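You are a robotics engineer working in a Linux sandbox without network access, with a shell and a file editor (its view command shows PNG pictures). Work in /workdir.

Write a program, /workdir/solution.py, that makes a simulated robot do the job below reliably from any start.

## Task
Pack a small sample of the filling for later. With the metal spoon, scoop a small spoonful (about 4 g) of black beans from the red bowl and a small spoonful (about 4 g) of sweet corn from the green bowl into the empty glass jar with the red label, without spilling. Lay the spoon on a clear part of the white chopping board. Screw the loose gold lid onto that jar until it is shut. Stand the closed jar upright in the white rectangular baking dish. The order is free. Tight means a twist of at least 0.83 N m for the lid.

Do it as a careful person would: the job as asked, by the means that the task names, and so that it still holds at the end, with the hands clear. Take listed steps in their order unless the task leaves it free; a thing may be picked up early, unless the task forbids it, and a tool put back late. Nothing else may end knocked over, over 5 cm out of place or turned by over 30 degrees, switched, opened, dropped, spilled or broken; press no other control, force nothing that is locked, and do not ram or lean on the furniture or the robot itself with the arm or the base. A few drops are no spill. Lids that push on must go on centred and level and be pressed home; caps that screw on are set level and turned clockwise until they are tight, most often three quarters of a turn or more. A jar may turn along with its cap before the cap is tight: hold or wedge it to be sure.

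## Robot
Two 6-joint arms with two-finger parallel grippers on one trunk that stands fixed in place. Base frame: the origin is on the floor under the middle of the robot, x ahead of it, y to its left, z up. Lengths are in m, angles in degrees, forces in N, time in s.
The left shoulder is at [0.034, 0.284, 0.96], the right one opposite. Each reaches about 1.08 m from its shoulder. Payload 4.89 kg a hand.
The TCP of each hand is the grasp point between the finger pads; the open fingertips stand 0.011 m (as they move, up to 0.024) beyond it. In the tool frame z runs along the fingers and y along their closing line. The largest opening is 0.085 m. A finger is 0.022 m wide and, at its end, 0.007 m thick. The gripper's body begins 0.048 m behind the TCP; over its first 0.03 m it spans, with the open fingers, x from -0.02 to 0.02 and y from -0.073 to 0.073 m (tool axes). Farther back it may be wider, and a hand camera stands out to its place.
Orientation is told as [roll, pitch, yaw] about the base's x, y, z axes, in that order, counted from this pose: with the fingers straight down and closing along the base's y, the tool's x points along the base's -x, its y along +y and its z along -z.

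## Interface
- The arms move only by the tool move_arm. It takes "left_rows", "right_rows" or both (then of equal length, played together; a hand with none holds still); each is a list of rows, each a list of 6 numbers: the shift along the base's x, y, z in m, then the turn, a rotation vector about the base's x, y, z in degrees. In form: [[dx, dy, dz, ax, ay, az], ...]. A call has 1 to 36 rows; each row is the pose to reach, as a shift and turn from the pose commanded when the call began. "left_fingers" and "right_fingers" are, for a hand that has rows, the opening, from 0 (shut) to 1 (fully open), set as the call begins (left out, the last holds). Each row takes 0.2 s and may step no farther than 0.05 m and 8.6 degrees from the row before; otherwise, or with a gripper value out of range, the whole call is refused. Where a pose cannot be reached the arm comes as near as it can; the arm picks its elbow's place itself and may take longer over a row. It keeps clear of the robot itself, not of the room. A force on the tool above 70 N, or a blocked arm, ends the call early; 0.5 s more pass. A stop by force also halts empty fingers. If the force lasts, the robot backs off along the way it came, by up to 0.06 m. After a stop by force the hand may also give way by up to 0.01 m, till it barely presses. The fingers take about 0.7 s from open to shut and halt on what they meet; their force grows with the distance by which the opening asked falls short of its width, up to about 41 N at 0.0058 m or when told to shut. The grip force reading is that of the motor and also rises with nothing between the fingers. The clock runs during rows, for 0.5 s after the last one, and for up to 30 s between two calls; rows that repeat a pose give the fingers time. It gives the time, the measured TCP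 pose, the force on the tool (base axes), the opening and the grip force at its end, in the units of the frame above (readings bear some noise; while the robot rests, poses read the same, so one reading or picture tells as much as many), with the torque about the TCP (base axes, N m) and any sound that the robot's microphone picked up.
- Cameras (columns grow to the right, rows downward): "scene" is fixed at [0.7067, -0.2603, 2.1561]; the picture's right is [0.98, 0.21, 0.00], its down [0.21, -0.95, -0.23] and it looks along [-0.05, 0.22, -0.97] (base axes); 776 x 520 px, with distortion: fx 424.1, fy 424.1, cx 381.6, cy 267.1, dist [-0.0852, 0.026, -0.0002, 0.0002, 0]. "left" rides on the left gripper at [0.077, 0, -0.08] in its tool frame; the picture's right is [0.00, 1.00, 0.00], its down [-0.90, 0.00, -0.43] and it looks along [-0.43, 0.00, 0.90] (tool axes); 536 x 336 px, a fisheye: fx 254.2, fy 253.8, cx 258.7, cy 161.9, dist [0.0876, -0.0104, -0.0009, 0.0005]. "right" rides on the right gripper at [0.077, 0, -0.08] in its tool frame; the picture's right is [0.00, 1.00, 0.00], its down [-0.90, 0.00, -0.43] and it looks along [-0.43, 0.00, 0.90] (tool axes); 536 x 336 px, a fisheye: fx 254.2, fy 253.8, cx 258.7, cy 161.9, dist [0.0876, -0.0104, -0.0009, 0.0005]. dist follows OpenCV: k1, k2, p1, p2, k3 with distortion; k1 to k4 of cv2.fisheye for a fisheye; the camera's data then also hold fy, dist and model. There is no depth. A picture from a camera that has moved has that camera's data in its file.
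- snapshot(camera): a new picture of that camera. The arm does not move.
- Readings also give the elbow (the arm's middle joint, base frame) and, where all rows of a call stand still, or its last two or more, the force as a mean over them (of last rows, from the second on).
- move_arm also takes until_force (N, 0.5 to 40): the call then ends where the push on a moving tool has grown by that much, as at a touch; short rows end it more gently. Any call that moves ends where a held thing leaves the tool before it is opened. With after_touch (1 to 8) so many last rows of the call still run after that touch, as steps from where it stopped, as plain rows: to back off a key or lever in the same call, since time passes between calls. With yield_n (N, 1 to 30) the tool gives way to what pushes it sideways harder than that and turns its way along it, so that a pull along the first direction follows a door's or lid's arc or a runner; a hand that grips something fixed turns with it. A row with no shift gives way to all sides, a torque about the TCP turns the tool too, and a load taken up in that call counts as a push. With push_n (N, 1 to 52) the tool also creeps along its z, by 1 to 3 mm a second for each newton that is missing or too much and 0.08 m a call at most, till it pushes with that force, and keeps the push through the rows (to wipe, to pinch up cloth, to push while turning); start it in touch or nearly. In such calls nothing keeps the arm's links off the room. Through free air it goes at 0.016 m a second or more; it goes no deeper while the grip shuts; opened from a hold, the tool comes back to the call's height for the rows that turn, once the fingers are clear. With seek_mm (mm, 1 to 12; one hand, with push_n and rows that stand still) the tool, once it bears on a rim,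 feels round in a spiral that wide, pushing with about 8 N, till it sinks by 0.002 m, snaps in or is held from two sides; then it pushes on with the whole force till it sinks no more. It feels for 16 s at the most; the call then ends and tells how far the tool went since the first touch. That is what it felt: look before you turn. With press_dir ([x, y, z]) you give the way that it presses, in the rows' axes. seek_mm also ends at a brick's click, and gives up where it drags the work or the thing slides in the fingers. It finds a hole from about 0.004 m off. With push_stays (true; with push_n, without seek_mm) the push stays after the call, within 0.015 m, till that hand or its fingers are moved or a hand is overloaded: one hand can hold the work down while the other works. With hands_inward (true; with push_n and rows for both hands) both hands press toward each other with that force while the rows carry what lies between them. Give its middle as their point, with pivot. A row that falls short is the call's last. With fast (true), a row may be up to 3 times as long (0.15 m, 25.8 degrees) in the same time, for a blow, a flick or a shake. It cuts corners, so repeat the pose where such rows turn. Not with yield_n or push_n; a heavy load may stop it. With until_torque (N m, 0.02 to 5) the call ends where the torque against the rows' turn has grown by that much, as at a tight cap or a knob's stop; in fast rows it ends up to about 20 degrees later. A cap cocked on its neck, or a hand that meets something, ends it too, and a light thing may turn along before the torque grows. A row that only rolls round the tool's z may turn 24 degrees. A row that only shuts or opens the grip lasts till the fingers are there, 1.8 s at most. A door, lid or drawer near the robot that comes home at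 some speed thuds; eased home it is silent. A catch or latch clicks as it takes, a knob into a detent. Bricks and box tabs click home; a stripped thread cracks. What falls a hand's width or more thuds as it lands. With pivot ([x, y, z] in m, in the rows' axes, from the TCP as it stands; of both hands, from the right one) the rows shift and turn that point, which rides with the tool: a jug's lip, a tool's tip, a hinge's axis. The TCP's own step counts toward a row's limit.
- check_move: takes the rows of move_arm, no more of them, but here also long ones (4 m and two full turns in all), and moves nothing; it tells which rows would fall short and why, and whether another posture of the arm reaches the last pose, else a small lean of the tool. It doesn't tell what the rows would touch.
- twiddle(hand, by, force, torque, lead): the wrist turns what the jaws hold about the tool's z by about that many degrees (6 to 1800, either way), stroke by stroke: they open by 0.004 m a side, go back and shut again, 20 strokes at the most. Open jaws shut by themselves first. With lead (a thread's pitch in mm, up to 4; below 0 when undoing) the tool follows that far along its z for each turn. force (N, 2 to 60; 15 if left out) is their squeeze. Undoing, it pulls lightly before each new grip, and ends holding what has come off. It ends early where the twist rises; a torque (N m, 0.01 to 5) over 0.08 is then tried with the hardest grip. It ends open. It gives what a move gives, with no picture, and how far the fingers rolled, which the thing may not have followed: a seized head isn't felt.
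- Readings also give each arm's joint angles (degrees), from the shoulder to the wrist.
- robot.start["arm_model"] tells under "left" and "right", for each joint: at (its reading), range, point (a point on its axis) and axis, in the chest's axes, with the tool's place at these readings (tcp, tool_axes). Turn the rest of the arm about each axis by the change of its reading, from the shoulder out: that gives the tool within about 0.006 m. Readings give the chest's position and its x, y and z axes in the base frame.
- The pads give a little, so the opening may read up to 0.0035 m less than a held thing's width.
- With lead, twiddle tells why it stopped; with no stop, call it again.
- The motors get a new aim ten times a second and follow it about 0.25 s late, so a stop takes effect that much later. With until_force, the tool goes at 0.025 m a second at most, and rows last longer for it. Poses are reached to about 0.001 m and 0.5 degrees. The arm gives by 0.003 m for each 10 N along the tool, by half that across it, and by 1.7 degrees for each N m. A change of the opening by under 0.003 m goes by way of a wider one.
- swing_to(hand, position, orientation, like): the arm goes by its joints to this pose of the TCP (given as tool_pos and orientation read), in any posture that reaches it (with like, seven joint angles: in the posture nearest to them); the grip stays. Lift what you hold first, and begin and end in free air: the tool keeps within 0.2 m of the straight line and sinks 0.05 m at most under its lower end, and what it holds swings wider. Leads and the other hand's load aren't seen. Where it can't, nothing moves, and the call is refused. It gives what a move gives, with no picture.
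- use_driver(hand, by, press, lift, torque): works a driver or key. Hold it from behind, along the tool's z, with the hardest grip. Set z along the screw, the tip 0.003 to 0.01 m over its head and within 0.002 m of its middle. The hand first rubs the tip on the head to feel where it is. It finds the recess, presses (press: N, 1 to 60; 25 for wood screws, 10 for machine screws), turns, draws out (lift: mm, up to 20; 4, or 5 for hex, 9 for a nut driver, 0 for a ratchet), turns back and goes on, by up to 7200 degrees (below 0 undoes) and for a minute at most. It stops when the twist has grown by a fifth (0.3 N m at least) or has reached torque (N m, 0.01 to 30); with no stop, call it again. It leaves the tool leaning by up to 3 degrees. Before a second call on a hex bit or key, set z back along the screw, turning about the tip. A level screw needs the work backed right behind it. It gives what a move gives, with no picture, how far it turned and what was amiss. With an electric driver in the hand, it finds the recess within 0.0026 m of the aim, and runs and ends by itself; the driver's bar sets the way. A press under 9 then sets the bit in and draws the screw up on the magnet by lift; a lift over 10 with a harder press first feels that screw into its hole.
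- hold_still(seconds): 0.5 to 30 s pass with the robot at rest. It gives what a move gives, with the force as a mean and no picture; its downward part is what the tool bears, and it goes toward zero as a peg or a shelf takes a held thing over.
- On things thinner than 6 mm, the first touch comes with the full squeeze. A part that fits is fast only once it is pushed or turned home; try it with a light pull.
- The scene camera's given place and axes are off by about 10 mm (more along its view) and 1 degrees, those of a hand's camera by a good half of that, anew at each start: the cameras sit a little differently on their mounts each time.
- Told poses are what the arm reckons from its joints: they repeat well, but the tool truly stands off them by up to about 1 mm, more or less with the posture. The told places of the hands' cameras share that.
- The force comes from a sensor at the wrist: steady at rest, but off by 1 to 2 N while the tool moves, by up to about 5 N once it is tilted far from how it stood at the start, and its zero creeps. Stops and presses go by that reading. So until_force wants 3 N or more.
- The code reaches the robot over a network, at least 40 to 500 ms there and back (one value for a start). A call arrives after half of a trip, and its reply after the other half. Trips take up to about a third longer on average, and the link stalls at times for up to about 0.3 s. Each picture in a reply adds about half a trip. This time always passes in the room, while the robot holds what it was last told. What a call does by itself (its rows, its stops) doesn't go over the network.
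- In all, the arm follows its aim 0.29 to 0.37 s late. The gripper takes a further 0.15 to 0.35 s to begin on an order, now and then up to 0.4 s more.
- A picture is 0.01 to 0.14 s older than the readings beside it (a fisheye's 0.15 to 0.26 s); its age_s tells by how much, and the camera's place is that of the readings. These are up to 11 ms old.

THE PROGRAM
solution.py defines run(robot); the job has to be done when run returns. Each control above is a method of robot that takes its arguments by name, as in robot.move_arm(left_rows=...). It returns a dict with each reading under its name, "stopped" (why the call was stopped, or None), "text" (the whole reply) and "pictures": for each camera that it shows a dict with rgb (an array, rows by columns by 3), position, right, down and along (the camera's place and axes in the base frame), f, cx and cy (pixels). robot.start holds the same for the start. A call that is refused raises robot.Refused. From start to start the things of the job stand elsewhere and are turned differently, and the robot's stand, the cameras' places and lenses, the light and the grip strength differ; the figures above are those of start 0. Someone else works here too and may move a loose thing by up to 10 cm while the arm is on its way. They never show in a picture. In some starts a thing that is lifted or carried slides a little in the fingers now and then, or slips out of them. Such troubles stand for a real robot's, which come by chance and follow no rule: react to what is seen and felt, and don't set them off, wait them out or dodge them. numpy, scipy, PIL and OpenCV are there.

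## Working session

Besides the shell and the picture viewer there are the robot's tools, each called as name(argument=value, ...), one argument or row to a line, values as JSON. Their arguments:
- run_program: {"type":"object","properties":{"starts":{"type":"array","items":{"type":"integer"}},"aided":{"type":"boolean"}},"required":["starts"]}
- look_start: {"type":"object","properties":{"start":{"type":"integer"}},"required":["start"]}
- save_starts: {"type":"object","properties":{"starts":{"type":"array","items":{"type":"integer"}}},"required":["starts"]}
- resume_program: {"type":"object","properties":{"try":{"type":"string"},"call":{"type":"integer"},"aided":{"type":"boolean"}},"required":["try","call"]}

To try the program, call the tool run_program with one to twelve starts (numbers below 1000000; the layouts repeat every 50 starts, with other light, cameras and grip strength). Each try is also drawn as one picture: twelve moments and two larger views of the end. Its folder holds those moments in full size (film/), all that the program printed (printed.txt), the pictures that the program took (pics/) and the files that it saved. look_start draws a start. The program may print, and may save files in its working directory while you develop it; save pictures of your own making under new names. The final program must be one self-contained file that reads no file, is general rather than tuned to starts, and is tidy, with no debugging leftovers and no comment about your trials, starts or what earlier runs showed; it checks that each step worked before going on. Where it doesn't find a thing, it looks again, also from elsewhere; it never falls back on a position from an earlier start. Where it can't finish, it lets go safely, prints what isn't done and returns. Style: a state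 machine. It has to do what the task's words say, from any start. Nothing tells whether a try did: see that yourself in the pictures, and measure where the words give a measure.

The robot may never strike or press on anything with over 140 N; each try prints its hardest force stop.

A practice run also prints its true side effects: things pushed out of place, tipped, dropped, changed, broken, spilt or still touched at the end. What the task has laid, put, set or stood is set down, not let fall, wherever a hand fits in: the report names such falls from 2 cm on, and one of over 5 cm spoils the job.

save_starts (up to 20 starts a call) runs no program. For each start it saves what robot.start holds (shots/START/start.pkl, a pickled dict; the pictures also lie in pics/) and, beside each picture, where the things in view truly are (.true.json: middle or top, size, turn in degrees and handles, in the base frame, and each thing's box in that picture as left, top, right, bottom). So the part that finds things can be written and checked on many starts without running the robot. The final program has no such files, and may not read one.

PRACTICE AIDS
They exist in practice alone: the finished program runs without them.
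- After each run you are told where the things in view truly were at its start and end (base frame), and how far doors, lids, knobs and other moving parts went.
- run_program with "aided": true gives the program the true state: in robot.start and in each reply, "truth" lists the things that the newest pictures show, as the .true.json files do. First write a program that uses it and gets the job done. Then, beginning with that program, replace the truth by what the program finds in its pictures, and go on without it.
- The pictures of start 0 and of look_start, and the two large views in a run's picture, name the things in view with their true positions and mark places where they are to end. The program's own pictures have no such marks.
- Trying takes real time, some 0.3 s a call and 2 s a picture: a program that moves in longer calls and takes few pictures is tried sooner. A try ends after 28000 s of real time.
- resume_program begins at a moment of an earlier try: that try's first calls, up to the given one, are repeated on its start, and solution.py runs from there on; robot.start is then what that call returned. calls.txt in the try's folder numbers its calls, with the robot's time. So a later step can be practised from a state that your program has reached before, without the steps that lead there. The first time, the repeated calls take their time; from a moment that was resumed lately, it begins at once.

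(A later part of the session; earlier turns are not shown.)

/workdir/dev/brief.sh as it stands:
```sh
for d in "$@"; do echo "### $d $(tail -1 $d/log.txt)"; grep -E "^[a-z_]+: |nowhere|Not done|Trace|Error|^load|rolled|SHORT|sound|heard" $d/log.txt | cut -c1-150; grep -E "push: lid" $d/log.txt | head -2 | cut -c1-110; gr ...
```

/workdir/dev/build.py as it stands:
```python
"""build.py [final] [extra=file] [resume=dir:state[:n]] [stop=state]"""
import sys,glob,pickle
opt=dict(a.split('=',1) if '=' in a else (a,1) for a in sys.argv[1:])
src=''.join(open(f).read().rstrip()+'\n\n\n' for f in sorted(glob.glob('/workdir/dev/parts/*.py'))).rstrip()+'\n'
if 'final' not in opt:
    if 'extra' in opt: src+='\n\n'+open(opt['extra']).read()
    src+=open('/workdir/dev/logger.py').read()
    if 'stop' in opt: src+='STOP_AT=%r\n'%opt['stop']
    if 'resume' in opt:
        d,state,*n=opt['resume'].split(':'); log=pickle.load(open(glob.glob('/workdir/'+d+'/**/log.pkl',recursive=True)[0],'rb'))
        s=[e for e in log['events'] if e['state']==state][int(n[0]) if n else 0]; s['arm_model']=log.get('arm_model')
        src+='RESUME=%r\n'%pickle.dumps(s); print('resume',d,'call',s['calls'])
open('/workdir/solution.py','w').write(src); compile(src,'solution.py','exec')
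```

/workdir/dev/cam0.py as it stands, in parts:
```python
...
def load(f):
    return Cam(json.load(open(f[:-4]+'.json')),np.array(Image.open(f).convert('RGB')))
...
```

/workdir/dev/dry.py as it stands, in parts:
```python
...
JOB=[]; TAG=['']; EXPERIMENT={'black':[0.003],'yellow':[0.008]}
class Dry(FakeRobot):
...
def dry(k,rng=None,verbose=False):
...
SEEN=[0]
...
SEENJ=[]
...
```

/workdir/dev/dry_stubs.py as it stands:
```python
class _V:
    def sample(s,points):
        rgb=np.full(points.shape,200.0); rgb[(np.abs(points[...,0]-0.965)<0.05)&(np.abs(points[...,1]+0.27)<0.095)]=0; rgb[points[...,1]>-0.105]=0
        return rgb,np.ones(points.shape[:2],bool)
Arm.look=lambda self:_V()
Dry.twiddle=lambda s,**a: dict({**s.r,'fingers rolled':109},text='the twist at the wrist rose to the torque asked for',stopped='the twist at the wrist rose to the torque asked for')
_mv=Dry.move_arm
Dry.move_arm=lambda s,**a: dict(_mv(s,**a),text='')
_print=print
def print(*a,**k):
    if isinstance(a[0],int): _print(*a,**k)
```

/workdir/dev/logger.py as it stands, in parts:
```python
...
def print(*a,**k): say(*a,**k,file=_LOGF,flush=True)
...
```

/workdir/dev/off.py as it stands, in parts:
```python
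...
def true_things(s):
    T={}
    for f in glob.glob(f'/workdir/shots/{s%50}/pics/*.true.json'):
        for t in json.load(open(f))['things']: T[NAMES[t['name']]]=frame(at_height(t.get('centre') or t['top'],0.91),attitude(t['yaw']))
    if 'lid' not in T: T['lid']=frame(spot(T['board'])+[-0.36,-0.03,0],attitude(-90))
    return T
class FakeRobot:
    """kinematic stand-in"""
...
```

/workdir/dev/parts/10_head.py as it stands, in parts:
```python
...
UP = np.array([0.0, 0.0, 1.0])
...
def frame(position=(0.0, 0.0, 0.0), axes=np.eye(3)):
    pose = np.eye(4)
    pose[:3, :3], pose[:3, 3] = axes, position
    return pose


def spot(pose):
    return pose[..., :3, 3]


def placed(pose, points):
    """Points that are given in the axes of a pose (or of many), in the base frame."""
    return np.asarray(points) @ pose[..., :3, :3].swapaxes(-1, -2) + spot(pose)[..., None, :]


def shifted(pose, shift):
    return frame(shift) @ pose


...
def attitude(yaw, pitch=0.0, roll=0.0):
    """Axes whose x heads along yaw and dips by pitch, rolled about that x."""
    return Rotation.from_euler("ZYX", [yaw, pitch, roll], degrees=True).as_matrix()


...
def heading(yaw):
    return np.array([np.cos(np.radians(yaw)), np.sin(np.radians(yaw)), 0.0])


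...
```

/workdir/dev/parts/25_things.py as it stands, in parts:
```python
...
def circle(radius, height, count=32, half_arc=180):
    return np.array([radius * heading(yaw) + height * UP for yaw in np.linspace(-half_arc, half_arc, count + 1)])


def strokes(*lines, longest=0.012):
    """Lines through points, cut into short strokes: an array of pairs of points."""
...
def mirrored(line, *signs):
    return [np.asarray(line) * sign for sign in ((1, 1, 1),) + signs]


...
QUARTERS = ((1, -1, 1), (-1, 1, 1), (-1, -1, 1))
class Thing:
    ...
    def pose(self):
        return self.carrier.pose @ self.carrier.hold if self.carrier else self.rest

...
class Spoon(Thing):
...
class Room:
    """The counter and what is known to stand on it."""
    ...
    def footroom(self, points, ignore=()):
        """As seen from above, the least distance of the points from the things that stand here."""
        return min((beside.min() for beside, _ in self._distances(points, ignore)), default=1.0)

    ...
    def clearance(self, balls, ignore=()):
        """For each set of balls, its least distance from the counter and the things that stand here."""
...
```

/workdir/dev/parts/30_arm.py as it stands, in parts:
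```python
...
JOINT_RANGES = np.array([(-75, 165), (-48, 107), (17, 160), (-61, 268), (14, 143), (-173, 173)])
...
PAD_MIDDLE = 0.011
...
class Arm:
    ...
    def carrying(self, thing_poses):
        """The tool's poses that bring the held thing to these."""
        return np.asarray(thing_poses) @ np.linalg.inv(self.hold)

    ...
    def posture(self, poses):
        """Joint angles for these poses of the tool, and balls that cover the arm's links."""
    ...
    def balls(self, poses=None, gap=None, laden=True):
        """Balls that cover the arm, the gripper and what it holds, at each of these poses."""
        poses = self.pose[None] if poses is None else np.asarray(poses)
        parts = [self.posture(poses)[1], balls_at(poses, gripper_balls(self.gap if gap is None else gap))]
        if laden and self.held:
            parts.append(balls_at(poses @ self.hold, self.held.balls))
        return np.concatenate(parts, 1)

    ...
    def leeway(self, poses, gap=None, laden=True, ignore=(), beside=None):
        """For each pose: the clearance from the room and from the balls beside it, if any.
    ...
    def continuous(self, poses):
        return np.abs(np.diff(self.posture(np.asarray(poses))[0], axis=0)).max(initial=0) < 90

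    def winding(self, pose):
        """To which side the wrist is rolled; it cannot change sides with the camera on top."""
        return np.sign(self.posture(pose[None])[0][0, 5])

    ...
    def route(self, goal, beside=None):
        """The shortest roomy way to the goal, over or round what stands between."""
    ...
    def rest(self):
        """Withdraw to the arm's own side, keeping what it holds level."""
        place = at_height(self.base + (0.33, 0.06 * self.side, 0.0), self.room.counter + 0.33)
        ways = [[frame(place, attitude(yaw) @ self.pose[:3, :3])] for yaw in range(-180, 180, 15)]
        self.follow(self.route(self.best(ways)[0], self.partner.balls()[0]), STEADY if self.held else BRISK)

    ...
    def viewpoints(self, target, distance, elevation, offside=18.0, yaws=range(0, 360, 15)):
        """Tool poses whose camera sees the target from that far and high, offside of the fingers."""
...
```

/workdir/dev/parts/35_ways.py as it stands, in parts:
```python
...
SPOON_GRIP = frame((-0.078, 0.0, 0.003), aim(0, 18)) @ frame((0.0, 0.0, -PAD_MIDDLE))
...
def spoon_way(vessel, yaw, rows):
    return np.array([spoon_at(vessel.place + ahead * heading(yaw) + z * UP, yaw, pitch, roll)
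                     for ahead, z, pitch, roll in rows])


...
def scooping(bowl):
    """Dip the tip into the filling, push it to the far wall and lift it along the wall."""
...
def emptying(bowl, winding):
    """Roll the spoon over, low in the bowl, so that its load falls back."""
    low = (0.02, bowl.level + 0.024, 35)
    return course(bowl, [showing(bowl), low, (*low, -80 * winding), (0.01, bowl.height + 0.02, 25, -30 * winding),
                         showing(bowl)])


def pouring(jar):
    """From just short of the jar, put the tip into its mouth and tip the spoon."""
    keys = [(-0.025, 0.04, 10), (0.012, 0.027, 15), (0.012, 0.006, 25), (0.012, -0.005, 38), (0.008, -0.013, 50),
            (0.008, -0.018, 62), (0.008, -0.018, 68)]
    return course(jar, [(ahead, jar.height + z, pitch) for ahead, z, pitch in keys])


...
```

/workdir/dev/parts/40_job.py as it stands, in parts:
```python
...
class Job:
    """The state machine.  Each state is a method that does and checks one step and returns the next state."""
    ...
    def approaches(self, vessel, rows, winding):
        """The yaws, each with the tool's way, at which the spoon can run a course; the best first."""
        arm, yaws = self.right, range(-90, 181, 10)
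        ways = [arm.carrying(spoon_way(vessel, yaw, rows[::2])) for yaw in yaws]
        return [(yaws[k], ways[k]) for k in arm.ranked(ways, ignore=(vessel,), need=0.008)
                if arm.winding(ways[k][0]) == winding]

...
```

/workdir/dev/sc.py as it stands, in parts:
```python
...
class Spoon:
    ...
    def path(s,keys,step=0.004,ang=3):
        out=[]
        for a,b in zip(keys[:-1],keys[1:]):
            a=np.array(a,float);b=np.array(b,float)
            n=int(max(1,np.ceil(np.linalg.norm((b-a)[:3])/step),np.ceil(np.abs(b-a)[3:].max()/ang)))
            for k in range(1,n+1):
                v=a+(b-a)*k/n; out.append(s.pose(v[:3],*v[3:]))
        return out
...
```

```bash
cd /workdir; cat > dev/moved.py <<'E'
import pickle,glob,sys,numpy as np
N={'bean bowl':'bean bowl','corn bowl':'corn bowl','sauce jar':'jar','lid':'lid','spoon':'spoon','chopping board':'board','dish':'dish'}
for d in sys.argv[1:]:
    try: log=pickle.load(open(d+'/log.pkl','rb'))
    except Exception: continue
    last={}; out=[]; handled=set()
    for e in log['views']:
        for a in('left','right'):
            if a in e and e[a].get('held'): handled.add(e[a]['held'])
        for t in e.get('truth') or []:
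            n=N.get(t['name'])
            if not n or (n=='board' and 'top' not in t): continue
            p=np.array(t.get('centre') or t['top'])
            if n in last and np.linalg.norm(p-last[n])>0.006 and n not in handled and not(n=='lid' and p[2]>1): out.append('%s %.0fs %s moved %s'%(n,e.get('t',0),e['tag'],((p-last[n])*1000).round()))
            last[n]=p
    print(d,out)
E
python3 dev/moved.py runs/01[4-7]* runs/02*; grep -h "held spoon\|refit spoon" runs/023_start55/log.txt | cut -c1-150
```

```text
runs/014_start50 []
runs/014_start51 []
runs/015_start52 []
runs/015_start53 []
runs/016_start50 []
runs/016_start60 []
runs/017_start57 ['spoon 77s recover moved [13. 71.  0.]']
runs/017_start58 ['lid 141s pick_lid moved [-700. -200.  -87.]']
runs/017_start60 []
runs/017_start63 ['spoon 58s pick_spoon moved [34. 52.  0.]']
runs/020_start51 []
runs/020_start52 []
runs/021_start54 []
runs/021_start55 ['lid 393s recover moved [  59.   34. -111.]']
runs/021_start57 []
runs/021_start63 []
runs/022_start55 ['jar 314s recover moved [39.  8.  0.]']
runs/023_start105 []
runs/023_start51 []
runs/023_start53 []
runs/023_start55 []
runs/023_start56 ['lid 163s lay_spoon moved [-685. -285.  -87.]']
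runs/023_start59 []
  72 held spoon off [-2.5  0.9 -0.3] tilt 16 gap 0.0077
  72 refit spoon 0.95 views [11, 12] shift [ 0.2  0.3 -2. ] turn [ 0.  -1.2  1.6] err [ 1.2  1.6 -2.2]
  104 held spoon off [-2.8 -0.5 -1.7] tilt 26 gap 0.0120
  104 refit spoon 1.16 views [14, 15] shift [-1.4  0.2 -6.2] turn [ 0.   2.9 -0.4] err [-0.7  0.2 -4.9]
```

```bash
cd /workdir; python3 dev/build.py
```

```text
(no output)
```

run_program(
  starts=[58,60,61,64],
  aided=true,
)

```text
start 58: the program ran to its end; ended at 136 s after 58 calls; force stops 0; side effects: dessert spoon is still touched; picture: runs/024_start58/film.png
truly, at the start (base frame, m): spoon middle [0.612, 0.396, 0.919], turned 83.0 degrees; bean bowl middle [0.476, 0.431, 0.947], turned 141.0 degrees; sauce jar middle [0.438, -0.142, 0.989], turned 100.0 degrees; corn bowl middle [0.596, -0.052, 0.946], turned -107.0 degrees; chopping board top [0.86, -0.22, 0.919], turned -88.0 degrees; dish top [0.86, 0.218, 0.916], turned 163.0 degrees; lid middle [0.5, -0.25, 0.917], turned -90.0 degrees
truly, at the end (base frame, m): spoon middle [0.617, 0.394, 1.317], turned 94.0 degrees; bean bowl middle [0.476, 0.431, 0.947], turned 141.0 degrees; sauce jar middle [0.438, -0.142, 0.989], turned 100.0 degrees; corn bowl middle [0.596, -0.052, 0.946], turned -107.0 degrees; chopping board top [0.86, -0.22, 0.919], turned -88.0 degrees; dish top [0.86, 0.218, 0.916], turned 163.0 degrees
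[]

start 60: the program ran to its end; ended at 510 s after 168 calls; force stops 0; side effects: none; picture: runs/024_start60/film.png
truly, at the start (base frame, m): spoon middle [0.657, 0.524, 0.919], turned -5.0 degrees; bean bowl middle [0.595, 0.359, 0.947], turned 6.0 degrees; sauce jar middle [0.646, 0.152, 0.989], turned 171.0 degrees; corn bowl middle [0.697, -0.122, 0.946], turned 11.0 degrees; chopping board top [0.96, -0.27, 0.919], turned -88.0 degrees; dish top [0.949, 0.213, 0.916], turned 66.0 degrees; lid middle [0.6, -0.3, 0.917], turned -90.0 degrees
truly, at the end (base frame, m): spoon middle [0.879, -0.232, 0.928], turned 78.0 degrees; bean bowl middle [0.595, 0.359, 0.947], turned 6.0 degrees; sauce jar middle [0.928, 0.223, 0.995], turned -107.0 degrees; corn bowl middle [0.697, -0.122, 0.946], turned 11.0 degrees; chopping board top [0.96, -0.27, 0.919], turned -88.0 degrees; dish top [0.949, 0.213, 0.916], turned 66.0 degrees
truly, parts that move: top drawer unit drawer slides from 0 (shut) to 475 (open) mm: 0 at the start, 0 to 0 on the way, 0 at the end; dial turns from 0 (shut) to 355 (open) degrees: 0 at the start, 0 to 0 on the way, 0 at the end
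['beans in the jar', 'corn in the jar', 'jar in the dish', 'lid tight', 'spoon on the board']

start 61: the program ran to its end; ended at 367 s after 140 calls; force stops 0; side effects: none; picture: runs/024_start61/film.png
truly, at the start (base frame, m): spoon middle [0.549, 0.475, 0.919], turned 108.0 degrees; bean bowl middle [0.659, 0.207, 0.947], turned -144.0 degrees; sauce jar middle [0.683, 0.027, 0.989], turned 106.0 degrees; corn bowl middle [0.639, -0.13, 0.946], turned -103.0 degrees; chopping board top [0.96, -0.27, 0.919], turned -88.0 degrees; dish top [0.998, 0.133, 0.916], turned 3.0 degrees; lid middle [0.6, -0.3, 0.917], turned -90.0 degrees
truly, at the end (base frame, m): spoon middle [0.882, -0.244, 0.928], turned 77.0 degrees; bean bowl middle [0.659, 0.207, 0.947], turned -144.0 degrees; sauce jar middle [0.997, 0.151, 0.995], turned 42.0 degrees; corn bowl middle [0.639, -0.13, 0.946], turned -103.0 degrees; chopping board top [0.96, -0.27, 0.919], turned -88.0 degrees; dish top [0.998, 0.133, 0.916], turned 3.0 degrees
truly, parts that move: top drawer unit drawer slides from 0 (shut) to 475 (open) mm: 0 at the start, 0 to 0 on the way, 0 at the end; dial turns from 0 (shut) to 355 (open) degrees: 0 at the start, 0 to 0 on the way, 0 at the end
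['beans in the jar', 'corn in the jar', 'jar in the dish', 'lid tight', 'spoon on the board']

start 64: the program ran to its end; ended at 74 s after 27 calls; force stops 0; side effects: none; picture: runs/024_start64/film.png
truly, at the start (base frame, m): spoon middle [0.609, 0.36, 0.919], turned 155.0 degrees; bean bowl middle [0.688, 0.215, 0.947], turned -8.0 degrees; sauce jar middle [0.651, -0.151, 0.989], turned -123.0 degrees; corn bowl middle [0.731, -0.292, 0.946], turned -170.0 degrees; chopping board top [0.96, -0.27, 0.919], turned -88.0 degrees; dish top [0.978, 0.208, 0.916], turned -10.0 degrees; lid middle [0.6, -0.3, 0.917], turned -90.0 degrees
truly, at the end (base frame, m): spoon middle [0.67, 0.299, 0.919], turned 167.0 degrees; bean bowl middle [0.688, 0.215, 0.947], turned -8.0 degrees; sauce jar middle [0.651, -0.151, 0.989], turned -123.0 degrees; corn bowl middle [0.731, -0.292, 0.946], turned -170.0 degrees; chopping board top [0.96, -0.27, 0.919], turned -88.0 degrees; dish top [0.978, 0.208, 0.916], turned -10.0 degrees; lid middle [0.6, -0.3, 0.917], turned -90.0 degrees; jalapeno piece middle [0.916, -0.296, 0.928], turned -124.0 degrees; jalapeno piece middle [0.906, -0.318, 0.922], turned -93.0 degrees; jalapeno piece middle [0.915, -0.313, 0.922], turned -89.0 degrees; jalapeno piece middle [0.921, -0.311, 0.928], turned -113.0 degrees; jalapeno piece middle [0.912, -0.331, 0.923], turned -91.0 degrees; jalapeno piece middle [0.926, -0.287, 0.927], turned -87.0 degrees; jalapeno piece middle [0.922, -0.303, 0.926], turned -80.0 degrees; jalapeno piece middle [0.915, -0.338, 0.922], turned -91.0 degrees; jalapeno piece middle [0.93, -0.279, 0.922], turned -91.0 degrees
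truly, parts that move: top drawer unit drawer slides from 0 (shut) to 475 (open) mm: 0 at the start, 0 to 0 on the way, 0 at the end
[]
```

```bash
cd /workdir; sh dev/brief.sh runs/024_start60 runs/024_start61; echo; tail -n +9 runs/024_start58/log.txt | cut -c1-230; echo; tail -n +9 runs/024_start64/log.txt | cut -c1-230; tail -8 runs/024_start64/trace.txt | cut -c1-280
```

```text
### runs/024_start60 end t=510
load bean bowl black depth 0.0050 -> 0.00 g (0)
load bean bowl black depth 0.0050 -> 2.28 g (426)
load bean bowl black depth 0.0062 -> 2.50 g (452)
load bean bowl black depth 0.0073 -> 2.92 g (502)
load bean bowl black depth 0.0080 -> 2.56 g (460)
load bean bowl black depth 0.0090 -> 3.46 g (563)
load jar black depth 0.0090 -> 2.68 g (475)
load jar black depth 0.0090 -> 0.00 g (0)
load IN JAR black 3.74 g
load corn bowl yellow depth 0.0050 -> 0.00 g (0)
load corn bowl yellow depth 0.0050 -> 1.94 g (395)
load corn bowl yellow depth 0.0064 -> 1.94 g (394)
load corn bowl yellow depth 0.0079 -> 2.89 g (515)
load corn bowl yellow depth 0.0087 -> 4.82 g (724)
load jar yellow depth 0.0087 -> 4.13 g (653)
load jar yellow depth 0.0087 -> 0.00 g (0)
load IN JAR yellow 5.70 g
  396 SHORT right miss [-0.  1. -3.] at [0.599, 0.139, 1.0758] [-0.5, -0.1, -89.2] q [36.0, 40.6, 0.0, 44.1, 84.2, 89.8, 125.3] ["right joints allow a
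  rolled 74.0 3 gaps 0.0732 0.0737
  push: lid at 0.0074 [0.2, -0.3, 1.3] [0.02, 0.12, 0.0] [-0.4  0.6]
  push: lid at 0.0081 [1.6, -0.1, 5.9] [0.13, 0.25, 0.06] [-0.3  0.5]
survey pick_spoon pass_spoon scoop pour scoop pour lay_spoon hold_jar pick_lid set_lid tighten grip_jar carry_jar 
### runs/024_start61 end t=367
load bean bowl black depth 0.0050 -> 0.01 g (13)
load bean bowl black depth 0.0050 -> 3.39 g (555)
load jar black depth 0.0050 -> 2.86 g (495)
load jar black depth 0.0050 -> 0.00 g (0)
load IN JAR black 3.84 g
load corn bowl yellow depth 0.0050 -> 0.00 g (0)
load corn bowl yellow depth 0.0050 -> 3.73 g (611)
load jar yellow depth 0.0050 -> 3.55 g (591)
load jar yellow depth 0.0050 -> 0.00 g (0)
load IN JAR yellow 2.81 g
  rolled 80.0 3 gaps 0.074 0.0748
  push: lid at 0.0089 [-0.1, 0.0, 0.7] [-0.07, -0.1, 0.01] [ 2.5 -0.2]
  push: lid at 0.0094 [-1.6, -0.2, 4.7] [-0.15, 0.01, 0.06] [ 2.4 -0.7]
survey pick_spoon pass_spoon scoop pour scoop pour lay_spoon hold_jar pick_lid set_lid tighten grip_jar carry_jar 

  40 locate spoon True views [8, 9] best 1.09 rest 1.09 0.56 0.54 [0.612  0.4001] 83 err [0.  4.1]
== pick_spoon t=40 call=18
  59 locate spoon True views [10] best 1.20 rest 1.20 1.20 0.48 [0.612  0.3978] 83 err [-0.   1.8]
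== pass_spoon t=68 call=24
  77 held spoon off [-1.8  0.3  0.6] tilt 15 gap 0.0076
  77 refit spoon 0.65 views [11, 12] shift [ 0.7 -0.7 -1.5] turn [-1.5 -1.6 -0.2] err [ 0.6  1.7 -2.6]
== scoop t=87 call=32
scoop: the spoon finds no way in
== recover t=87 call=32
== scoop t=90 call=33
scoop: the spoon finds no way in
== recover t=90 call=33
== scoop t=96 call=36
scoop: the spoon finds no way in
== recover t=96 call=36
== scoop t=99 call=37
scoop: the spoon finds no way in
== recover t=99 call=37
== scoop t=105 call=40
scoop: the spoon finds no way in
== recover t=105 call=40
== scoop t=111 call=43
scoop: the spoon finds no way in
== recover t=111 call=43
== scoop t=114 call=44
scoop: the spoon finds no way in
== recover t=114 call=44
== scoop t=120 call=47
scoop: the spoon finds no way in
== recover t=120 call=47
  122 SHORT right miss [ -1.  -2. -28.] at [0.6257, 0.3143, 1.3265] [2.7, 58.5, -83.0] q [32.5, 57.3, 0.0, 1.9, 97.3, 41.5, 134.7] ['right hand out of reach, approached as far as the arm can: row 4 (row 4: joint 3 at its end (1 is
  124 SHORT left miss [  1. -18. -65.] at [0.6107, 0.5053, 1.3988] [0.3, -15.0, -85.0] q [-28.9, 32.7, 0.0, 1.3, 28.0, 76.2, -114.6] ['left hand out of reach, approached as far as the arm can: row 2 (row 2: joint 3 at its end (1 i
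== scoop t=124 call=50
scoop: the spoon finds no way in
== recover t=124 call=50
  126 SHORT right miss [ -1.  -1. -34.] at [0.6244, 0.3137, 1.3317] [3.0, 58.9, -82.8] q [32.5, 57.3, 0.0, 1.3, 97.2, 41.2, 134.9] ['right hand out of reach, approached as far as the arm can: row 3 (row 3: joint 3 at its end (1 is
  128 SHORT left miss [  1. -19. -71.] at [0.6097, 0.5055, 1.3997] [0.3, -15.0, -85.0] q [-29.0, 32.6, 0.0, 1.2, 27.9, 76.2, -114.7] ['left hand out of reach, approached as far as the arm can: row 1 (row 1: joint 3 at its end (1 i
== scoop t=128 call=53
scoop: the spoon finds no way in
== recover t=128 call=53
  130 SHORT right miss [ -1.  -2. -35.] at [0.6231, 0.3118, 1.337] [3.0, 58.9, -83.3] q [32.5, 57.0, 0.0, 1.2, 97.2, 41.6, 135.5] ['right hand out of reach, approached as far as the arm can: row 3 (row 3: joint 3 at its end (1 is 
  132 SHORT left miss [  2. -19. -71.] at [0.6093, 0.5056, 1.4008] [0.5, -15.0, -85.0] q [-29.0, 32.5, 0.0, 1.2, 28.0, 76.2, -114.7] ['left hand out of reach, approached as far as the arm can: row 1 (row 1: joint 3 at its end (1 i
== give_up t=132 call=56
  135 SHORT left miss [  1. -19. -72.] at [0.6082, 0.5057, 1.4017] [0.6, -14.9, -85.0] q [-29.1, 32.4, 0.0, 1.2, 27.9, 76.1, -114.8] ['left hand out of reach, approached as far as the arm can: row 1 (row 1: joint 3 at its end (1 i
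Not done: beans in the jar, corn in the jar, spoon on the board, lid tight, jar in the dish
end t=135

  38 locate spoon True views [8, 9] best 0.90 rest 0.90 0.81 0.77 [0.6072 0.3599] 155 err [-1.8 -0.1]
== pick_spoon t=38 call=18
  59 locate spoon True views [10] best 1.00 rest 1.00 1.00 0.66 [0.6079 0.3603] 155 err [-1.1  0.3]
pick_spoon: the spoon is not squarely between the fingers
== recover t=66 call=23
  73 locate spoon True views [11] best 0.83 rest 0.83 0.78 0.74 [0.6689 0.2986] 167 err [-1.1 -0.4]
== pick_spoon t=73 call=27
== fetch_spoon t=73 call=27
fetch_spoon: the right hand finds no pose with room enough
== recover t=73 call=27
== pick_spoon t=73 call=27
== fetch_spoon t=73 call=27
fetch_spoon: the right hand finds no pose with room enough
== recover t=73 call=27
== pick_spoon t=73 call=27
== fetch_spoon t=73 call=27
fetch_spoon: the right hand finds no pose with room enough
== recover t=73 call=27
== pick_spoon t=73 call=27
== fetch_spoon t=73 call=27
fetch_spoon: the right hand finds no pose with room enough
== recover t=73 call=27
== pick_spoon t=73 call=27
== fetch_spoon t=73 call=27
fetch_spoon: the right hand finds no pose with room enough
== recover t=73 call=27
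== pick_spoon t=73 call=27
== fetch_spoon t=73 call=27
fetch_spoon: the right hand finds no pose with room enough
== recover t=73 call=27
== pick_spoon t=73 call=27
== fetch_spoon t=73 call=27
fetch_spoon: the right hand finds no pose with room enough
== recover t=73 call=27
== pick_spoon t=73 call=27
== fetch_spoon t=73 call=27
fetch_spoon: the right hand finds no pose with room enough
== recover t=73 call=27
== pick_spoon t=73 call=27
== fetch_spoon t=73 call=27
fetch_spoon: the right hand finds no pose with room enough
== recover t=73 call=27
== give_up t=73 call=27
Not done: beans in the jar, corn in the jar, spoon on the board, lid tight, jar in the dish
end t=73
17 38.4 survey right 29 row [  -0.1599    0.0797   -0.0395    2.0269   23.1678 -148.5355] {} -> [0.6206, -0.24, 1.1705] [0.2, 17.6, 99.9] F [-0.3, 0.1, 0.4] [0.0, -0.05, 0.01] gap 0.0853 0.0 
19 59.0 pick_spoon left 12 row [ -0.0132   0.12    -0.1649 -17.2246  -9.2474  74.072 ] {'left_fingers': 0.4235294117647058} -> [0.607, 0.3597, 1.0053] [-0.1, 0.0, -25.1] F [-0.1, -0.8, -0.4] [0.11, -0.01, 0.01] gap 0.036 0.0 
21 62.0 pick_spoon left 4 row [ 0.0009  0.0006 -0.0398  0.0905 -0.0426 -0.2125] {} -> [0.6082, 0.3609, 0.9655] [0.1, -0.3, -25.2] F [0.1, -0.7, 0.5] [0.1, 0.01, 0.01] gap 0.036 0.1 
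22 64.3 pick_spoon left 6 row [-0.0003 -0.0006 -0.03    0.0376  0.314  -0.1128] {'until_force': 7} -> [0.6077, 0.3603, 0.9355] [-0.2, 0.2, -25.7] F [0.4, -0.6, 0.3] [0.08, 0.02, 0.01] gap 0.036 0.0 
23 66.0 pick_spoon left 1 row [0. 0. 0. 0. 0. 0.] {'left_fingers': 0.0} -> [0.6076, 0.3602, 0.9355] [0.2, 0.4, -25.7] F [-0.2, -1.0, -0.2] [0.14, -0.04, 0.01] gap 0.0 36.3 
24 67.7 recover left 1 row [0. 0. 0. 0. 0. 0.] {'left_fingers': 0.3529411764705882} -> [0.6076, 0.3603, 0.9355] [0.2, 0.4, -25.7] F [-0.2, -1.5, -0.4] [0.21, -0.02, 0.0] gap 0.0299 0.1 
25 69.8 recover left 6 row [ 0.0004 -0.0005  0.075   0.      0.      0.    ] {} -> [0.6077, 0.3592, 1.0103] [0.2, 0.4, -25.7] F [-0.6, -1.1, -0.9] [0.16, -0.08, -0.01] gap 0.0299 0.1 
26 73.2 recover left 12 row [  0.0002  -0.1323   0.118   30.7367  19.5591 -62.1882] {} -> [0.6083, 0.2268, 1.1286] [0.0, 34.7, -89.8] F [-0.7, -2.3, -0.8] [0.39, -0.12, -0.13] gap 0.0299 0.1 
```

```bash
cd /workdir; cat > /tmp/t54.py <<'E'
import sys; sys.path.insert(0,'/workdir/dev')
exec(open('/workdir/dev/off.py').read())
log=pickle.load(open('runs/024_start58/log.pkl','rb')); s=[e for e in log['events'] if e['state']=='scoop'][0]
job=Job(FakeRobot(8)); room=job.room; room.counter=s['counter']
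for t,r in zip(room.things,s['rest']): t.rest=r
R=job.right; R.held=room.spoon; room.spoon.carrier=R; R.hold=s['arms'][1][2]
print(np.linalg.inv(R.hold)); print(SPOON_GRIP)
for name,hold in (('real',R.hold),('ideal',np.linalg.inv(SPOON_GRIP))):
  R.hold=hold
  for ves,rows in ((room.jar,pouring(room.jar)),(room.beans,scooping(room.beans)),(room.beans,emptying(room.beans,1)),(room.beans,emptying(room.beans,-1))):
    out=[]
    for yaw in range(-90,181,10):
        way=R.carrying(spoon_way(ves,yaw,rows[::2])); j=R.posture(way)[0]; sl=np.minimum(j-JOINT_RANGES[:,0],JOINT_RANGES[:,1]-j).min(0)
        c=room.clearance(R.balls(way),(ves,)).min()
        if c>-0.02 and sl.min()>-15: out.append('%d:%+d c%.0f j%d:%.0f%s'%(yaw,R.winding(way[0]),c*1000,sl.argmin(),sl.min(),'' if R.continuous(way) else ' X'))
    print(name,ves.name,' | '.join(out))
for k in range(20):
    T=true_things(k); print(k,*['%s %.2f %.2f'%(n,*spot(T[n])[:2]) for n in('spoon','beans','corn','jar','lid','board','dish')])
E
python3 /tmp/t54.py
```

```text
[[ 0.307  -0.0055  0.9517 -0.0887]
 [-0.0015 -1.     -0.0053  0.    ]
 [ 0.9517  0.0002 -0.307   0.0063]
 [ 0.      0.      0.      1.    ]]
[[ 0.309   0.      0.9511 -0.0885]
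 [ 0.     -1.      0.      0.    ]
 [ 0.9511  0.     -0.309   0.0064]
 [ 0.      0.      0.      1.    ]]
real jar -90:-1 c97 j2:-11 | -80:-1 c136 j4:15 | -70:-1 c136 j4:11 | -60:-1 c135 j4:6 | -50:-1 c135 j4:1 | -40:-1 c135 j4:-3 | -30:-1 c134 j4:-7 | -20:-1 c134 j4:-9 | -10:-1 c133 j4:-9 | 0:-1 c133 j4:-4 | 10:-1 c133 j5:5 | 60:+1 c129 j1:-2 | 70:+1 c133 j1:11 | 80:+1 c134 j1:21 | 90:+1 c134 j1:29 | 100:+1 c135 j4:35 | 110:+1 c135 j4:38 | 120:+1 c135 j4:42 | 130:+1 c136 j1:45 | 140:+1 c136 j2:35 | 150:+1 c136 j2:19 | 160:+1 c105 j2:-6
real bean bowl 10:-1 c28 j4:-5 | 20:-1 c28 j4:5 | 30:-1 c28 j5:11 | 40:-1 c28 j5:3 | 50:-1 c28 j5:-3 | 60:+1 c28 j5:-5 | 70:+1 c-5 j5:2 | 110:+1 c6 j4:12
real bean bowl 10:-1 c57 j5:-6 X | 20:-1 c57 j5:-5 X | 30:-1 c57 j5:-3 X | 40:-1 c57 j5:-6 X | 50:-1 c57 j5:-5 X | 60:+1 c50 j5:-4 | 70:+1 c-4 j5:5 | 90:+1 c-0 j5:26 | 100:+1 c35 j4:21 | 110:+1 c57 j4:16 | 120:+1 c57 j4:14
real bean bowl 0:-1 c57 j4:-8 | 10:-1 c57 j4:-2 | 20:-1 c57 j4:6 | 30:-1 c57 j5:16 | 40:-1 c57 j5:6 | 50:-1 c57 j5:-2 | 60:+1 c50 j5:-7 X | 70:+1 c-4 j5:-6 X | 90:+1 c-0 j5:-7 X | 100:+1 c35 j5:-6 X | 110:+1 c57 j5:7
ideal jar -90:-1 c100 j2:-8 | -80:-1 c136 j4:15 | -70:-1 c136 j4:10 | -60:-1 c135 j4:6 | -50:-1 c135 j4:1 | -40:-1 c135 j4:-3 | -30:-1 c134 j4:-7 | -20:-1 c134 j4:-9 | -10:-1 c133 j4:-8 | 0:-1 c133 j4:-3 | 10:-1 c133 j5:5 | 60:+1 c130 j1:-1 | 70:+1 c133 j1:11 | 80:+1 c134 j1:21 | 90:+1 c134 j1:29 | 100:+1 c135 j4:35 | 110:+1 c135 j4:38 | 120:+1 c135 j4:42 | 130:+1 c136 j1:45 | 140:+1 c136 j2:35 | 150:+1 c136 j2:19 | 160:+1 c105 j2:-6
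ideal bean bowl 10:-1 c28 j4:-4 | 20:-1 c28 j4:5 | 30:-1 c28 j5:11 | 40:-1 c28 j5:3 | 50:-1 c28 j5:-3 | 60:+1 c28 j5:-4 | 70:+1 c-5 j5:2 | 110:+1 c7 j4:12
ideal bean bowl 10:-1 c57 j5:-6 X | 20:-1 c57 j5:-5 X | 30:-1 c57 j5:-3 X | 40:-1 c57 j5:-6 X | 50:-1 c57 j5:-5 X | 60:+1 c49 j5:-4 | 70:+1 c-4 j5:5 | 80:+1 c-19 j5:15 | 90:+1 c1 j5:27 | 100:+1 c37 j4:21 | 110:+1 c57 j4:16 | 120:+1 c57 j4:14
ideal bean bowl 0:-1 c57 j4:-7 | 10:-1 c57 j4:-2 | 20:-1 c57 j4:6 | 30:-1 c57 j5:16 | 40:-1 c57 j5:6 | 50:-1 c57 j5:-2 | 60:+1 c49 j5:-6 X | 70:+1 c-4 j5:-7 X | 80:+1 c-19 j5:-5 X | 90:+1 c1 j5:-7 X | 100:+1 c37 j5:-6 X | 110:+1 c57 j5:8
0 spoon 0.53 0.42 beans 0.58 0.15 corn 0.67 -0.17 jar 0.57 0.02 lid 0.60 -0.30 board 0.96 -0.27 dish 0.94 0.17
1 spoon 0.63 0.45 beans 0.67 0.13 corn 0.71 -0.23 jar 0.66 -0.02 lid 0.60 -0.30 board 0.96 -0.27 dish 0.97 0.23
2 spoon 0.52 0.53 beans 0.50 0.38 corn 0.66 -0.10 jar 0.64 0.08 lid 0.55 -0.25 board 0.91 -0.22 dish 0.90 0.23
3 spoon 0.57 0.41 beans 0.55 0.20 corn 0.67 -0.20 jar 0.58 0.05 lid 0.55 -0.30 board 0.91 -0.27 dish 0.94 0.21
4 spoon 0.58 0.58 beans 0.46 0.24 corn 0.63 -0.15 jar 0.58 0.08 lid 0.50 -0.25 board 0.86 -0.22 dish 0.89 0.25
5 spoon 0.64 0.46 beans 0.51 0.34 corn 0.56 -0.14 jar 0.70 0.04 lid 0.55 -0.30 board 0.91 -0.27 dish 0.93 0.18
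6 spoon 0.49 0.51 beans 0.63 0.12 corn 0.62 -0.08 jar 0.48 0.17 lid 0.55 -0.25 board 0.91 -0.22 dish 0.92 0.21
7 spoon 0.62 0.38 beans 0.67 0.11 corn 0.71 -0.34 jar 0.54 -0.19 lid 0.60 -0.30 board 0.96 -0.27 dish 0.97 0.17
8 spoon 0.61 0.40 beans 0.48 0.43 corn 0.60 -0.05 jar 0.44 -0.14 lid 0.50 -0.25 board 0.86 -0.22 dish 0.86 0.22
9 spoon 0.63 0.41 beans 0.66 0.16 corn 0.62 -0.06 jar 0.51 0.10 lid 0.55 -0.25 board 0.91 -0.22 dish 0.93 0.27
10 spoon 0.66 0.52 beans 0.59 0.36 corn 0.70 -0.12 jar 0.65 0.15 lid 0.60 -0.30 board 0.96 -0.27 dish 0.95 0.21
11 spoon 0.55 0.47 beans 0.66 0.21 corn 0.64 -0.13 jar 0.68 0.03 lid 0.60 -0.30 board 0.96 -0.27 dish 1.00 0.13
12 spoon 0.55 0.51 beans 0.63 0.31 corn 0.65 -0.14 jar 0.55 0.04 lid 0.55 -0.30 board 0.91 -0.27 dish 0.82 0.28
13 spoon 0.64 0.45 beans 0.68 0.14 corn 0.68 -0.24 jar 0.61 -0.01 lid 0.60 -0.35 board 0.96 -0.32 dish 0.89 0.17
14 spoon 0.61 0.36 beans 0.69 0.21 corn 0.73 -0.29 jar 0.65 -0.15 lid 0.60 -0.30 board 0.96 -0.27 dish 0.98 0.21
15 spoon 0.54 0.53 beans 0.60 0.20 corn 0.60 -0.11 jar 0.52 0.04 lid 0.55 -0.30 board 0.91 -0.27 dish 0.95 0.14
16 spoon 0.71 0.32 beans 0.57 0.28 corn 0.56 -0.18 jar 0.75 -0.06 lid 0.60 -0.35 board 0.96 -0.32 dish 0.94 0.18
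17 spoon 0.56 0.42 beans 0.53 0.12 corn 0.58 -0.11 jar 0.61 -0.23 lid 0.50 -0.30 board 0.86 -0.27 dish 0.82 0.19
18 spoon 0.56 0.58 beans 0.54 0.32 corn 0.57 -0.09 jar 0.66 0.04 lid 0.55 -0.25 board 0.91 -0.22 dish 0.88 0.24
19 spoon 0.70 0.35 beans 0.58 0.13 corn 0.73 -0.18 jar 0.73 0.05 lid 0.60 -0.30 board 0.96 -0.27 dish 0.95 0.18
```

```bash
cd /workdir; grep -E "^(29|30|31|32|33) " runs/024_start58/trace.txt | sed -E 's/row \[[^]]*\]//' | cut -c1-200; cat > /tmp/t55.py <<'E'
exec(open('/tmp/t54.py').read().split('print(np.linalg')[0])
import re
for l in open('runs/024_start58/trace.txt'):
    w=l.split()
    if int(w[0])<=32:
        p,o=map(eval,re.findall(r'-> (\[.*?\]) (\[.*?\])',l)[0]); job.link.robot.r.update({w[3]+'_tool_pos':p,w[3]+'_orientation':o,w[3]+'_finger_gap':float(re.findall(r'gap (\S+)',l)[0])})
job.link.readings=dict(job.link.robot.r); L=job.left; bowl=room.beans
print('winding',R.winding(R.pose),R.posture(R.pose[None])[0],L.posture(L.pose[None])[0],L.leeway([L.pose]),L.leeway([L.pose],beside=R.balls()[0]))
for wnd in (1,-1):
  for yaw,way in job.approaches(bowl,np.concatenate([scooping(bowl),emptying(bowl,wnd)]),wnd):
    offs=range(-180,180,20); posts=L.viewpoints(placed(way[0]@R.hold,[(0.07,0,0.012)])[0],0.14,56,18,[yaw+180+o for o in offs]); swept=R.balls(way[::2]).reshape(-1,4)
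    print(wnd,yaw,dict(zip(offs,(L.leeway(posts,beside=swept)*1000).round())))
    for bes in (L.balls()[0],None):
        try: R.route(way[0],bes); print(' route ok')
        except OutOfReach as e: print(' ',e)
try: L.rest(); print('rested')
except OutOfReach as e: print(e)
E
python3 /tmp/t55.py | sed 's/np.float64//g'
```

```text
29 81.5 pass_spoon right 7  {} -> [0.6278, 0.3161, 1.0342] [2.4, 58.1, -83.2] F [-4.0, 0.9, 0.1] [0.01, -0.26, -0.58] gap 0.0397 0.0 
30 83.4 pass_spoon right 1  {'right_fingers': 0.0} -> [0.6277, 0.316, 1.0346] [2.7, 58.6, -83.0] F [-4.2, 1.2, 0.1] [-0.01, -0.27, -0.58] gap 0.0119 36.6 
31 85.3 pass_spoon left 1  {'left_fingers': 1.0} -> [0.6198, 0.4069, 1.0345] [-0.2, -15.1, -85.1] F [-0.4, 0.8, -0.4] [-0.14, -0.05, 0.02] gap 0.0853 0.1 
32 87.3 pass_spoon left 6  {} -> [0.6186, 0.4251, 1.1023] [0.0, -15.1, -85.0] F [-0.4, 0.4, -0.9] [-0.09, -0.06, 0.01] gap 0.0853 0.0 
33 90.2 recover right 8  {} -> [0.6275, 0.3163, 1.0746] [2.7, 58.5, -83.0] F [-3.7, 1.1, -0.8] [0.0, -0.24, -0.55] gap 0.0119 36.7 
winding 1.0 [[ 32.5147  50.3775  59.347  147.9398  41.4821 134.7769]] [[ -20.8994    6.8853   88.7543   91.4122   75.4906 -106.4378]] [0.112] [0.0679]
-1 30 {-180: (-91.0), -160: (-88.0), -140: (-91.0), -120: (-87.0), -100: (-67.0), -80: (-78.0), -60: (-105.0), -40: (-96.0), -20: (-109.0), 0: (-93.0), 20: (-68.0), 40: (-53.0), 60: (-55.0), 80: (-76.0), 100: (-97.0), 120: (-107.0), 140: (-355.0), 160: (-278.0)}
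  the right hand finds no clear route
 route ok
-1 20 {-180: (-89.0), -160: (-86.0), -140: (-87.0), -120: (-98.0), -100: (-84.0), -80: (-99.0), -60: (-97.0), -40: (-94.0), -20: (-105.0), 0: (-104.0), 20: (-102.0), 40: (-102.0), 60: (-98.0), 80: (-104.0), 100: (-100.0), 120: (-105.0), 140: (-168.0), 160: (-493.0)}
  the right hand finds no clear route
 route ok
-1 40 {-180: (-88.0), -160: (-89.0), -140: (-76.0), -120: (-57.0), -100: (-38.0), -80: (-46.0), -60: (-82.0), -40: (-91.0), -20: (-73.0), 0: (-46.0), 20: (-21.0), 40: (1.0), 60: (-4.0), 80: (-26.0), 100: (-63.0), 120: (-173.0), 140: (-439.0), 160: (-78.0)}
 route ok
 route ok
rested
```

```bash
cd /workdir; cat > dev/fuzz.py <<'E'
"""fuzz.py first last : random layouts, kinematics only"""
import sys; ARGS=sys.argv[1:]; __name__='fuzz'
exec(open('/workdir/dev/dry.py').read())
ROOM=Room(0.91)
def rim(n,P):
    th=getattr(ROOM,n); return placed(P,Spoon.edge) if n=='spoon' else placed(P,circle(th.radius,0,24)) if hasattr(th,'radius') else placed(P,np.concatenate(mirrored(strokes(th.edge,longest=0.02)[:,0],*QUARTERS)))
def free(T,n,P,margin):
    r=Room(0.91)
    for m,p in T.items():
        if m!=n: getattr(r,m).rest=p@frame((-0.02*(m=='board'),0,0))
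    pts=rim(n,P); return r.footroom(np.vstack([pts,spot(P)]))>margin and pts[:,0].min()>T['front']+0.015 if 'front' in T else None
def layout(rng):
    x0,y0=rng.choice([0.5,0.55,0.55,0.6,0.6]),rng.choice([-0.25,-0.25,-0.3,-0.3,-0.3,-0.35])
    T={'lid':frame((x0,y0,0.91)),'board':frame((x0+0.36,y0+0.03,0.91),attitude(-88))}
    def ok(n,P,margin):
        r=Room(0.91)
        for m,p in T.items():
            if m!=n: getattr(r,m).rest=p@frame((-0.02*(m=='board'),0,0))
        pts=rim(n,P); return r.footroom(np.vstack([pts,spot(P)]))>margin and pts[:,0].min()>x0-0.125 and pts[:,0].max()<1.13+0.05*(n in('dish','board'))
    for n,dx,dy in (('dish',(0.27,0.41),(0.42,0.59)),('spoon',(-0.08,0.12),(0.64,0.85)),('beans',(-0.06,0.12),(0.36,0.7)),('corn',(-0.05,0.14),(-0.05,0.21)),('jar',(-0.08,0.16),(0.06,0.46))):
        for _ in range(300):
            P=frame((x0+rng.uniform(*dx),y0+rng.uniform(*dy),0.91),attitude(rng.uniform(0,360) if n in('dish','spoon') else 0))
            if ok(n,P,0.035): T[n]=P; break
        else: return layout(rng)
    moved=None
    if rng.random()<0.6:
        n=rng.choice(['spoon','spoon','spoon','jar','jar','lid','lid','beans','corn'])
        for _ in range(100):
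            P=shifted(T[n],heading(rng.uniform(0,360))*rng.uniform(0.05,0.1))@frame(axes=attitude(rng.uniform(-25,25)*(n=='spoon')))
            if ok(n,P,0.01): T[n]=P; moved=n; break
    return T,moved,x0-0.14
def fuzz(seed,verbose=False):
    global calibrate
    rng=np.random.default_rng(seed); T,moved,front=layout(rng)
    rb=Dry(seed%20); job=Job(rb); job.room.counter=0.91; JOB[:]=[job]; SEEN[0]=0; SEENJ.clear()
    for n,p in T.items(): getattr(job.room,n).rest=p@frame((-0.02*(n=='board'),0,0))
    bare=np.array([(x,y,0.91) for x in np.arange(front+0.02,1.0,0.02) for y in np.arange(-0.5,0.66,0.02)]); bare=bare[[job.room.footroom(p)>0.02 for p in bare]]
    calibrate=lambda *a:({'left':0,'right':0},0.91,bare)
    def refit(thing,views):
        if thing.carrier is job.right and not hasattr(job,'slid'):
            job.slid=True; pads=frame(PAD_MIDDLE*UP)
            job.right.hold=pads@frame(axes=attitude(0,rng.normal(0,3)))@np.linalg.inv(pads)@job.right.hold@frame((rng.normal(0,0.002),0,0),attitude(0,0,rng.normal(0,4)))
    job.locate=lambda *a,**k: True; job.refit=refit
    state=job.survey; out=[]; fail=None; slow=0
    while state:
        rb.state=state.__name__; t=time.process_time()
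        try: state=state()
        except Trouble as e:
            fail=f'{rb.state}: {e}'
            if verbose: traceback.print_exc(limit=-4)
            break
        out.append(rb.state); slow=max(slow,time.process_time()-t)
        if len(out)>25: fail='loop '+' '.join(out[-4:]); break
    odd=[s for s in out if s in('fetch_spoon','move_jar','retake_lid')]
    print(seed,'FAIL '+fail if fail else 'ok','| moved',moved,*odd,'| injar',len(SEENJ),'slow %.0f'%slow,('| '+' '.join('%s %.2f %.2f'%(n,*spot(T[n])[:2]) for n in('spoon','beans','corn','jar','lid','dish'))) if fail else '',flush=True)
    return job
if ARGS:
    seeds=range(int(ARGS[1]),int(ARGS[2]),int(ARGS[3])) if ARGS[0]=='range' else map(int,ARGS)
    for s in seeds: fuzz(s,ARGS[0]!='range')
E
cat > dev/fuzz.sh <<'E'
cd /workdir; export OMP_NUM_THREADS=1 OPENBLAS_NUM_THREADS=1
python3 dev/fuzz.py range $1 $2 2 > /tmp/f1 2>&1 & python3 dev/fuzz.py range $(($1+1)) $2 2 > /tmp/f2 2>&1; wait
cat /tmp/f1 /tmp/f2 > /tmp/f; echo ok $(grep -c " ok " /tmp/f) fetch $(grep -c fetch_spoon /tmp/f) noinjar $(grep " ok " /tmp/f | grep -vc "injar 2") slowest $(grep -o "slow [0-9]*" /tmp/f | sort -k2 -n | tail -1); grep -v " ok " /tmp/f | sort -k3 | cut -c1-250
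E
time sh dev/fuzz.sh 0 100
```

```text
ok 80 fetch 0 noinjar 0 slowest slow 7
11 FAIL carry_jar: the left hand finds no place to look from | moved None | injar 2 slow 1 | spoon 0.45 0.59 beans 0.51 0.28 corn 0.48 -0.10 jar 0.58 0.01 lid 0.50 -0.25 dish 0.84 0.27
69 FAIL carry_jar: the left hand finds no place to look from | moved None | injar 2 slow 1 | spoon 0.52 0.51 beans 0.52 0.06 corn 0.58 -0.15 jar 0.46 -0.06 lid 0.50 -0.30 dish 0.84 0.27
14 FAIL carry_jar: the left hand finds no place to look from | moved None | injar 2 slow 1 | spoon 0.55 0.46 beans 0.57 0.22 corn 0.56 -0.16 jar 0.44 0.02 lid 0.50 -0.30 dish 0.82 0.24
42 FAIL carry_jar: the left hand finds no place to look from | moved beans | injar 2 slow 1 | spoon 0.44 0.54 beans 0.67 0.09 corn 0.63 -0.18 jar 0.47 -0.02 lid 0.50 -0.30 dish 0.83 0.27
30 FAIL carry_jar: the left hand finds no place to look from | moved jar | injar 2 slow 1 | spoon 0.58 0.57 beans 0.46 0.25 corn 0.57 -0.07 jar 0.43 0.11 lid 0.50 -0.25 dish 0.83 0.19
27 FAIL carry_jar: the left hand finds no place to look from | moved lid | injar 2 slow 1 | spoon 0.50 0.38 beans 0.60 0.16 corn 0.52 -0.15 jar 0.48 0.08 lid 0.54 -0.33 dish 0.90 0.25
24 FAIL carry_jar: the left hand finds no place to look from | moved lid | injar 2 slow 1 | spoon 0.58 0.51 beans 0.51 0.36 corn 0.66 -0.11 jar 0.57 0.19 lid 0.51 -0.28 dish 0.88 0.27
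35 FAIL carry_jar: the left hand finds no place to look from | moved lid | injar 2 slow 1 | spoon 0.60 0.51 beans 0.59 0.12 corn 0.47 -0.17 jar 0.62 -0.05 lid 0.44 -0.35 dish 0.83 0.28
6 FAIL grip_jar: the left hand finds no place to look from | moved None | injar 2 slow 1 | spoon 0.67 0.47 beans 0.55 0.29 corn 0.66 -0.35 jar 0.70 0.09 lid 0.55 -0.30 dish 0.87 0.18
54 FAIL hold_jar: the hands cannot reach the jar and the lid together | moved None | injar 2 slow 1 | spoon 0.49 0.49 beans 0.62 0.16 corn 0.53 -0.10 jar 0.70 -0.11 lid 0.55 -0.25 dish 0.89 0.18
92 FAIL hold_jar: the hands cannot reach the jar and the lid together | moved spoon | injar 2 slow 1 | spoon 0.47 0.40 beans 0.55 0.07 corn 0.65 -0.09 jar 0.63 -0.22 lid 0.55 -0.30 dish 0.83 0.18
76 FAIL pick_lid: the other arm is in the way | moved corn | injar 2 slow 1 | spoon 0.66 0.39 beans 0.52 0.08 corn 0.64 -0.18 jar 0.53 -0.19 lid 0.55 -0.30 dish 0.96 0.24
63 FAIL pick_lid: the other arm is in the way | moved lid | injar 2 slow 1 | spoon 0.51 0.38 beans 0.54 0.20 corn 0.51 -0.15 jar 0.68 -0.18 lid 0.65 -0.28 dish 0.96 0.15
51 FAIL pick_lid: the other arm is in the way | moved lid | injar 2 slow 1 | spoon 0.63 0.34 beans 0.63 0.06 corn 0.58 -0.15 jar 0.48 -0.25 lid 0.59 -0.28 dish 0.86 0.11
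86 FAIL pour: the spoon finds no way in | moved None | injar 1 slow 0 | spoon 0.59 0.51 beans 0.56 0.20 corn 0.62 -0.10 jar 0.67 0.11 lid 0.60 -0.30 dish 0.89 0.22
29 FAIL scoop: the spoon finds no way in | moved None | injar 0 slow 0 | spoon 0.60 0.39 beans 0.72 0.40 corn 0.71 -0.19 jar 0.53 0.19 lid 0.60 -0.25 dish 0.94 0.26
70 FAIL scoop: the spoon finds no way in | moved None | injar 0 slow 0 | spoon 0.67 0.44 beans 0.58 0.07 corn 0.61 -0.16 jar 0.74 0.08 lid 0.60 -0.30 dish 0.97 0.17
28 FAIL scoop: the spoon finds no way in | moved None | injar 0 slow 0 | spoon 0.71 0.40 beans 0.60 0.29 corn 0.57 -0.21 jar 0.75 0.10 lid 0.60 -0.35 dish 0.99 0.20
75 FAIL scoop: the spoon finds no way in | moved None | injar 0 slow 0 | spoon 0.71 0.55 beans 0.71 0.40 corn 0.58 -0.04 jar 0.72 -0.03 lid 0.60 -0.25 dish 0.89 0.28
13 FAIL scoop: the spoon finds no way in | moved jar | injar 0 slow 0 | spoon 0.58 0.46 beans 0.62 0.29 corn 0.57 -0.19 jar 0.76 0.10 lid 0.60 -0.35 dish 0.99 0.21
real	5m35.179s
user	10m45.529s
sys	0m1.714s
```

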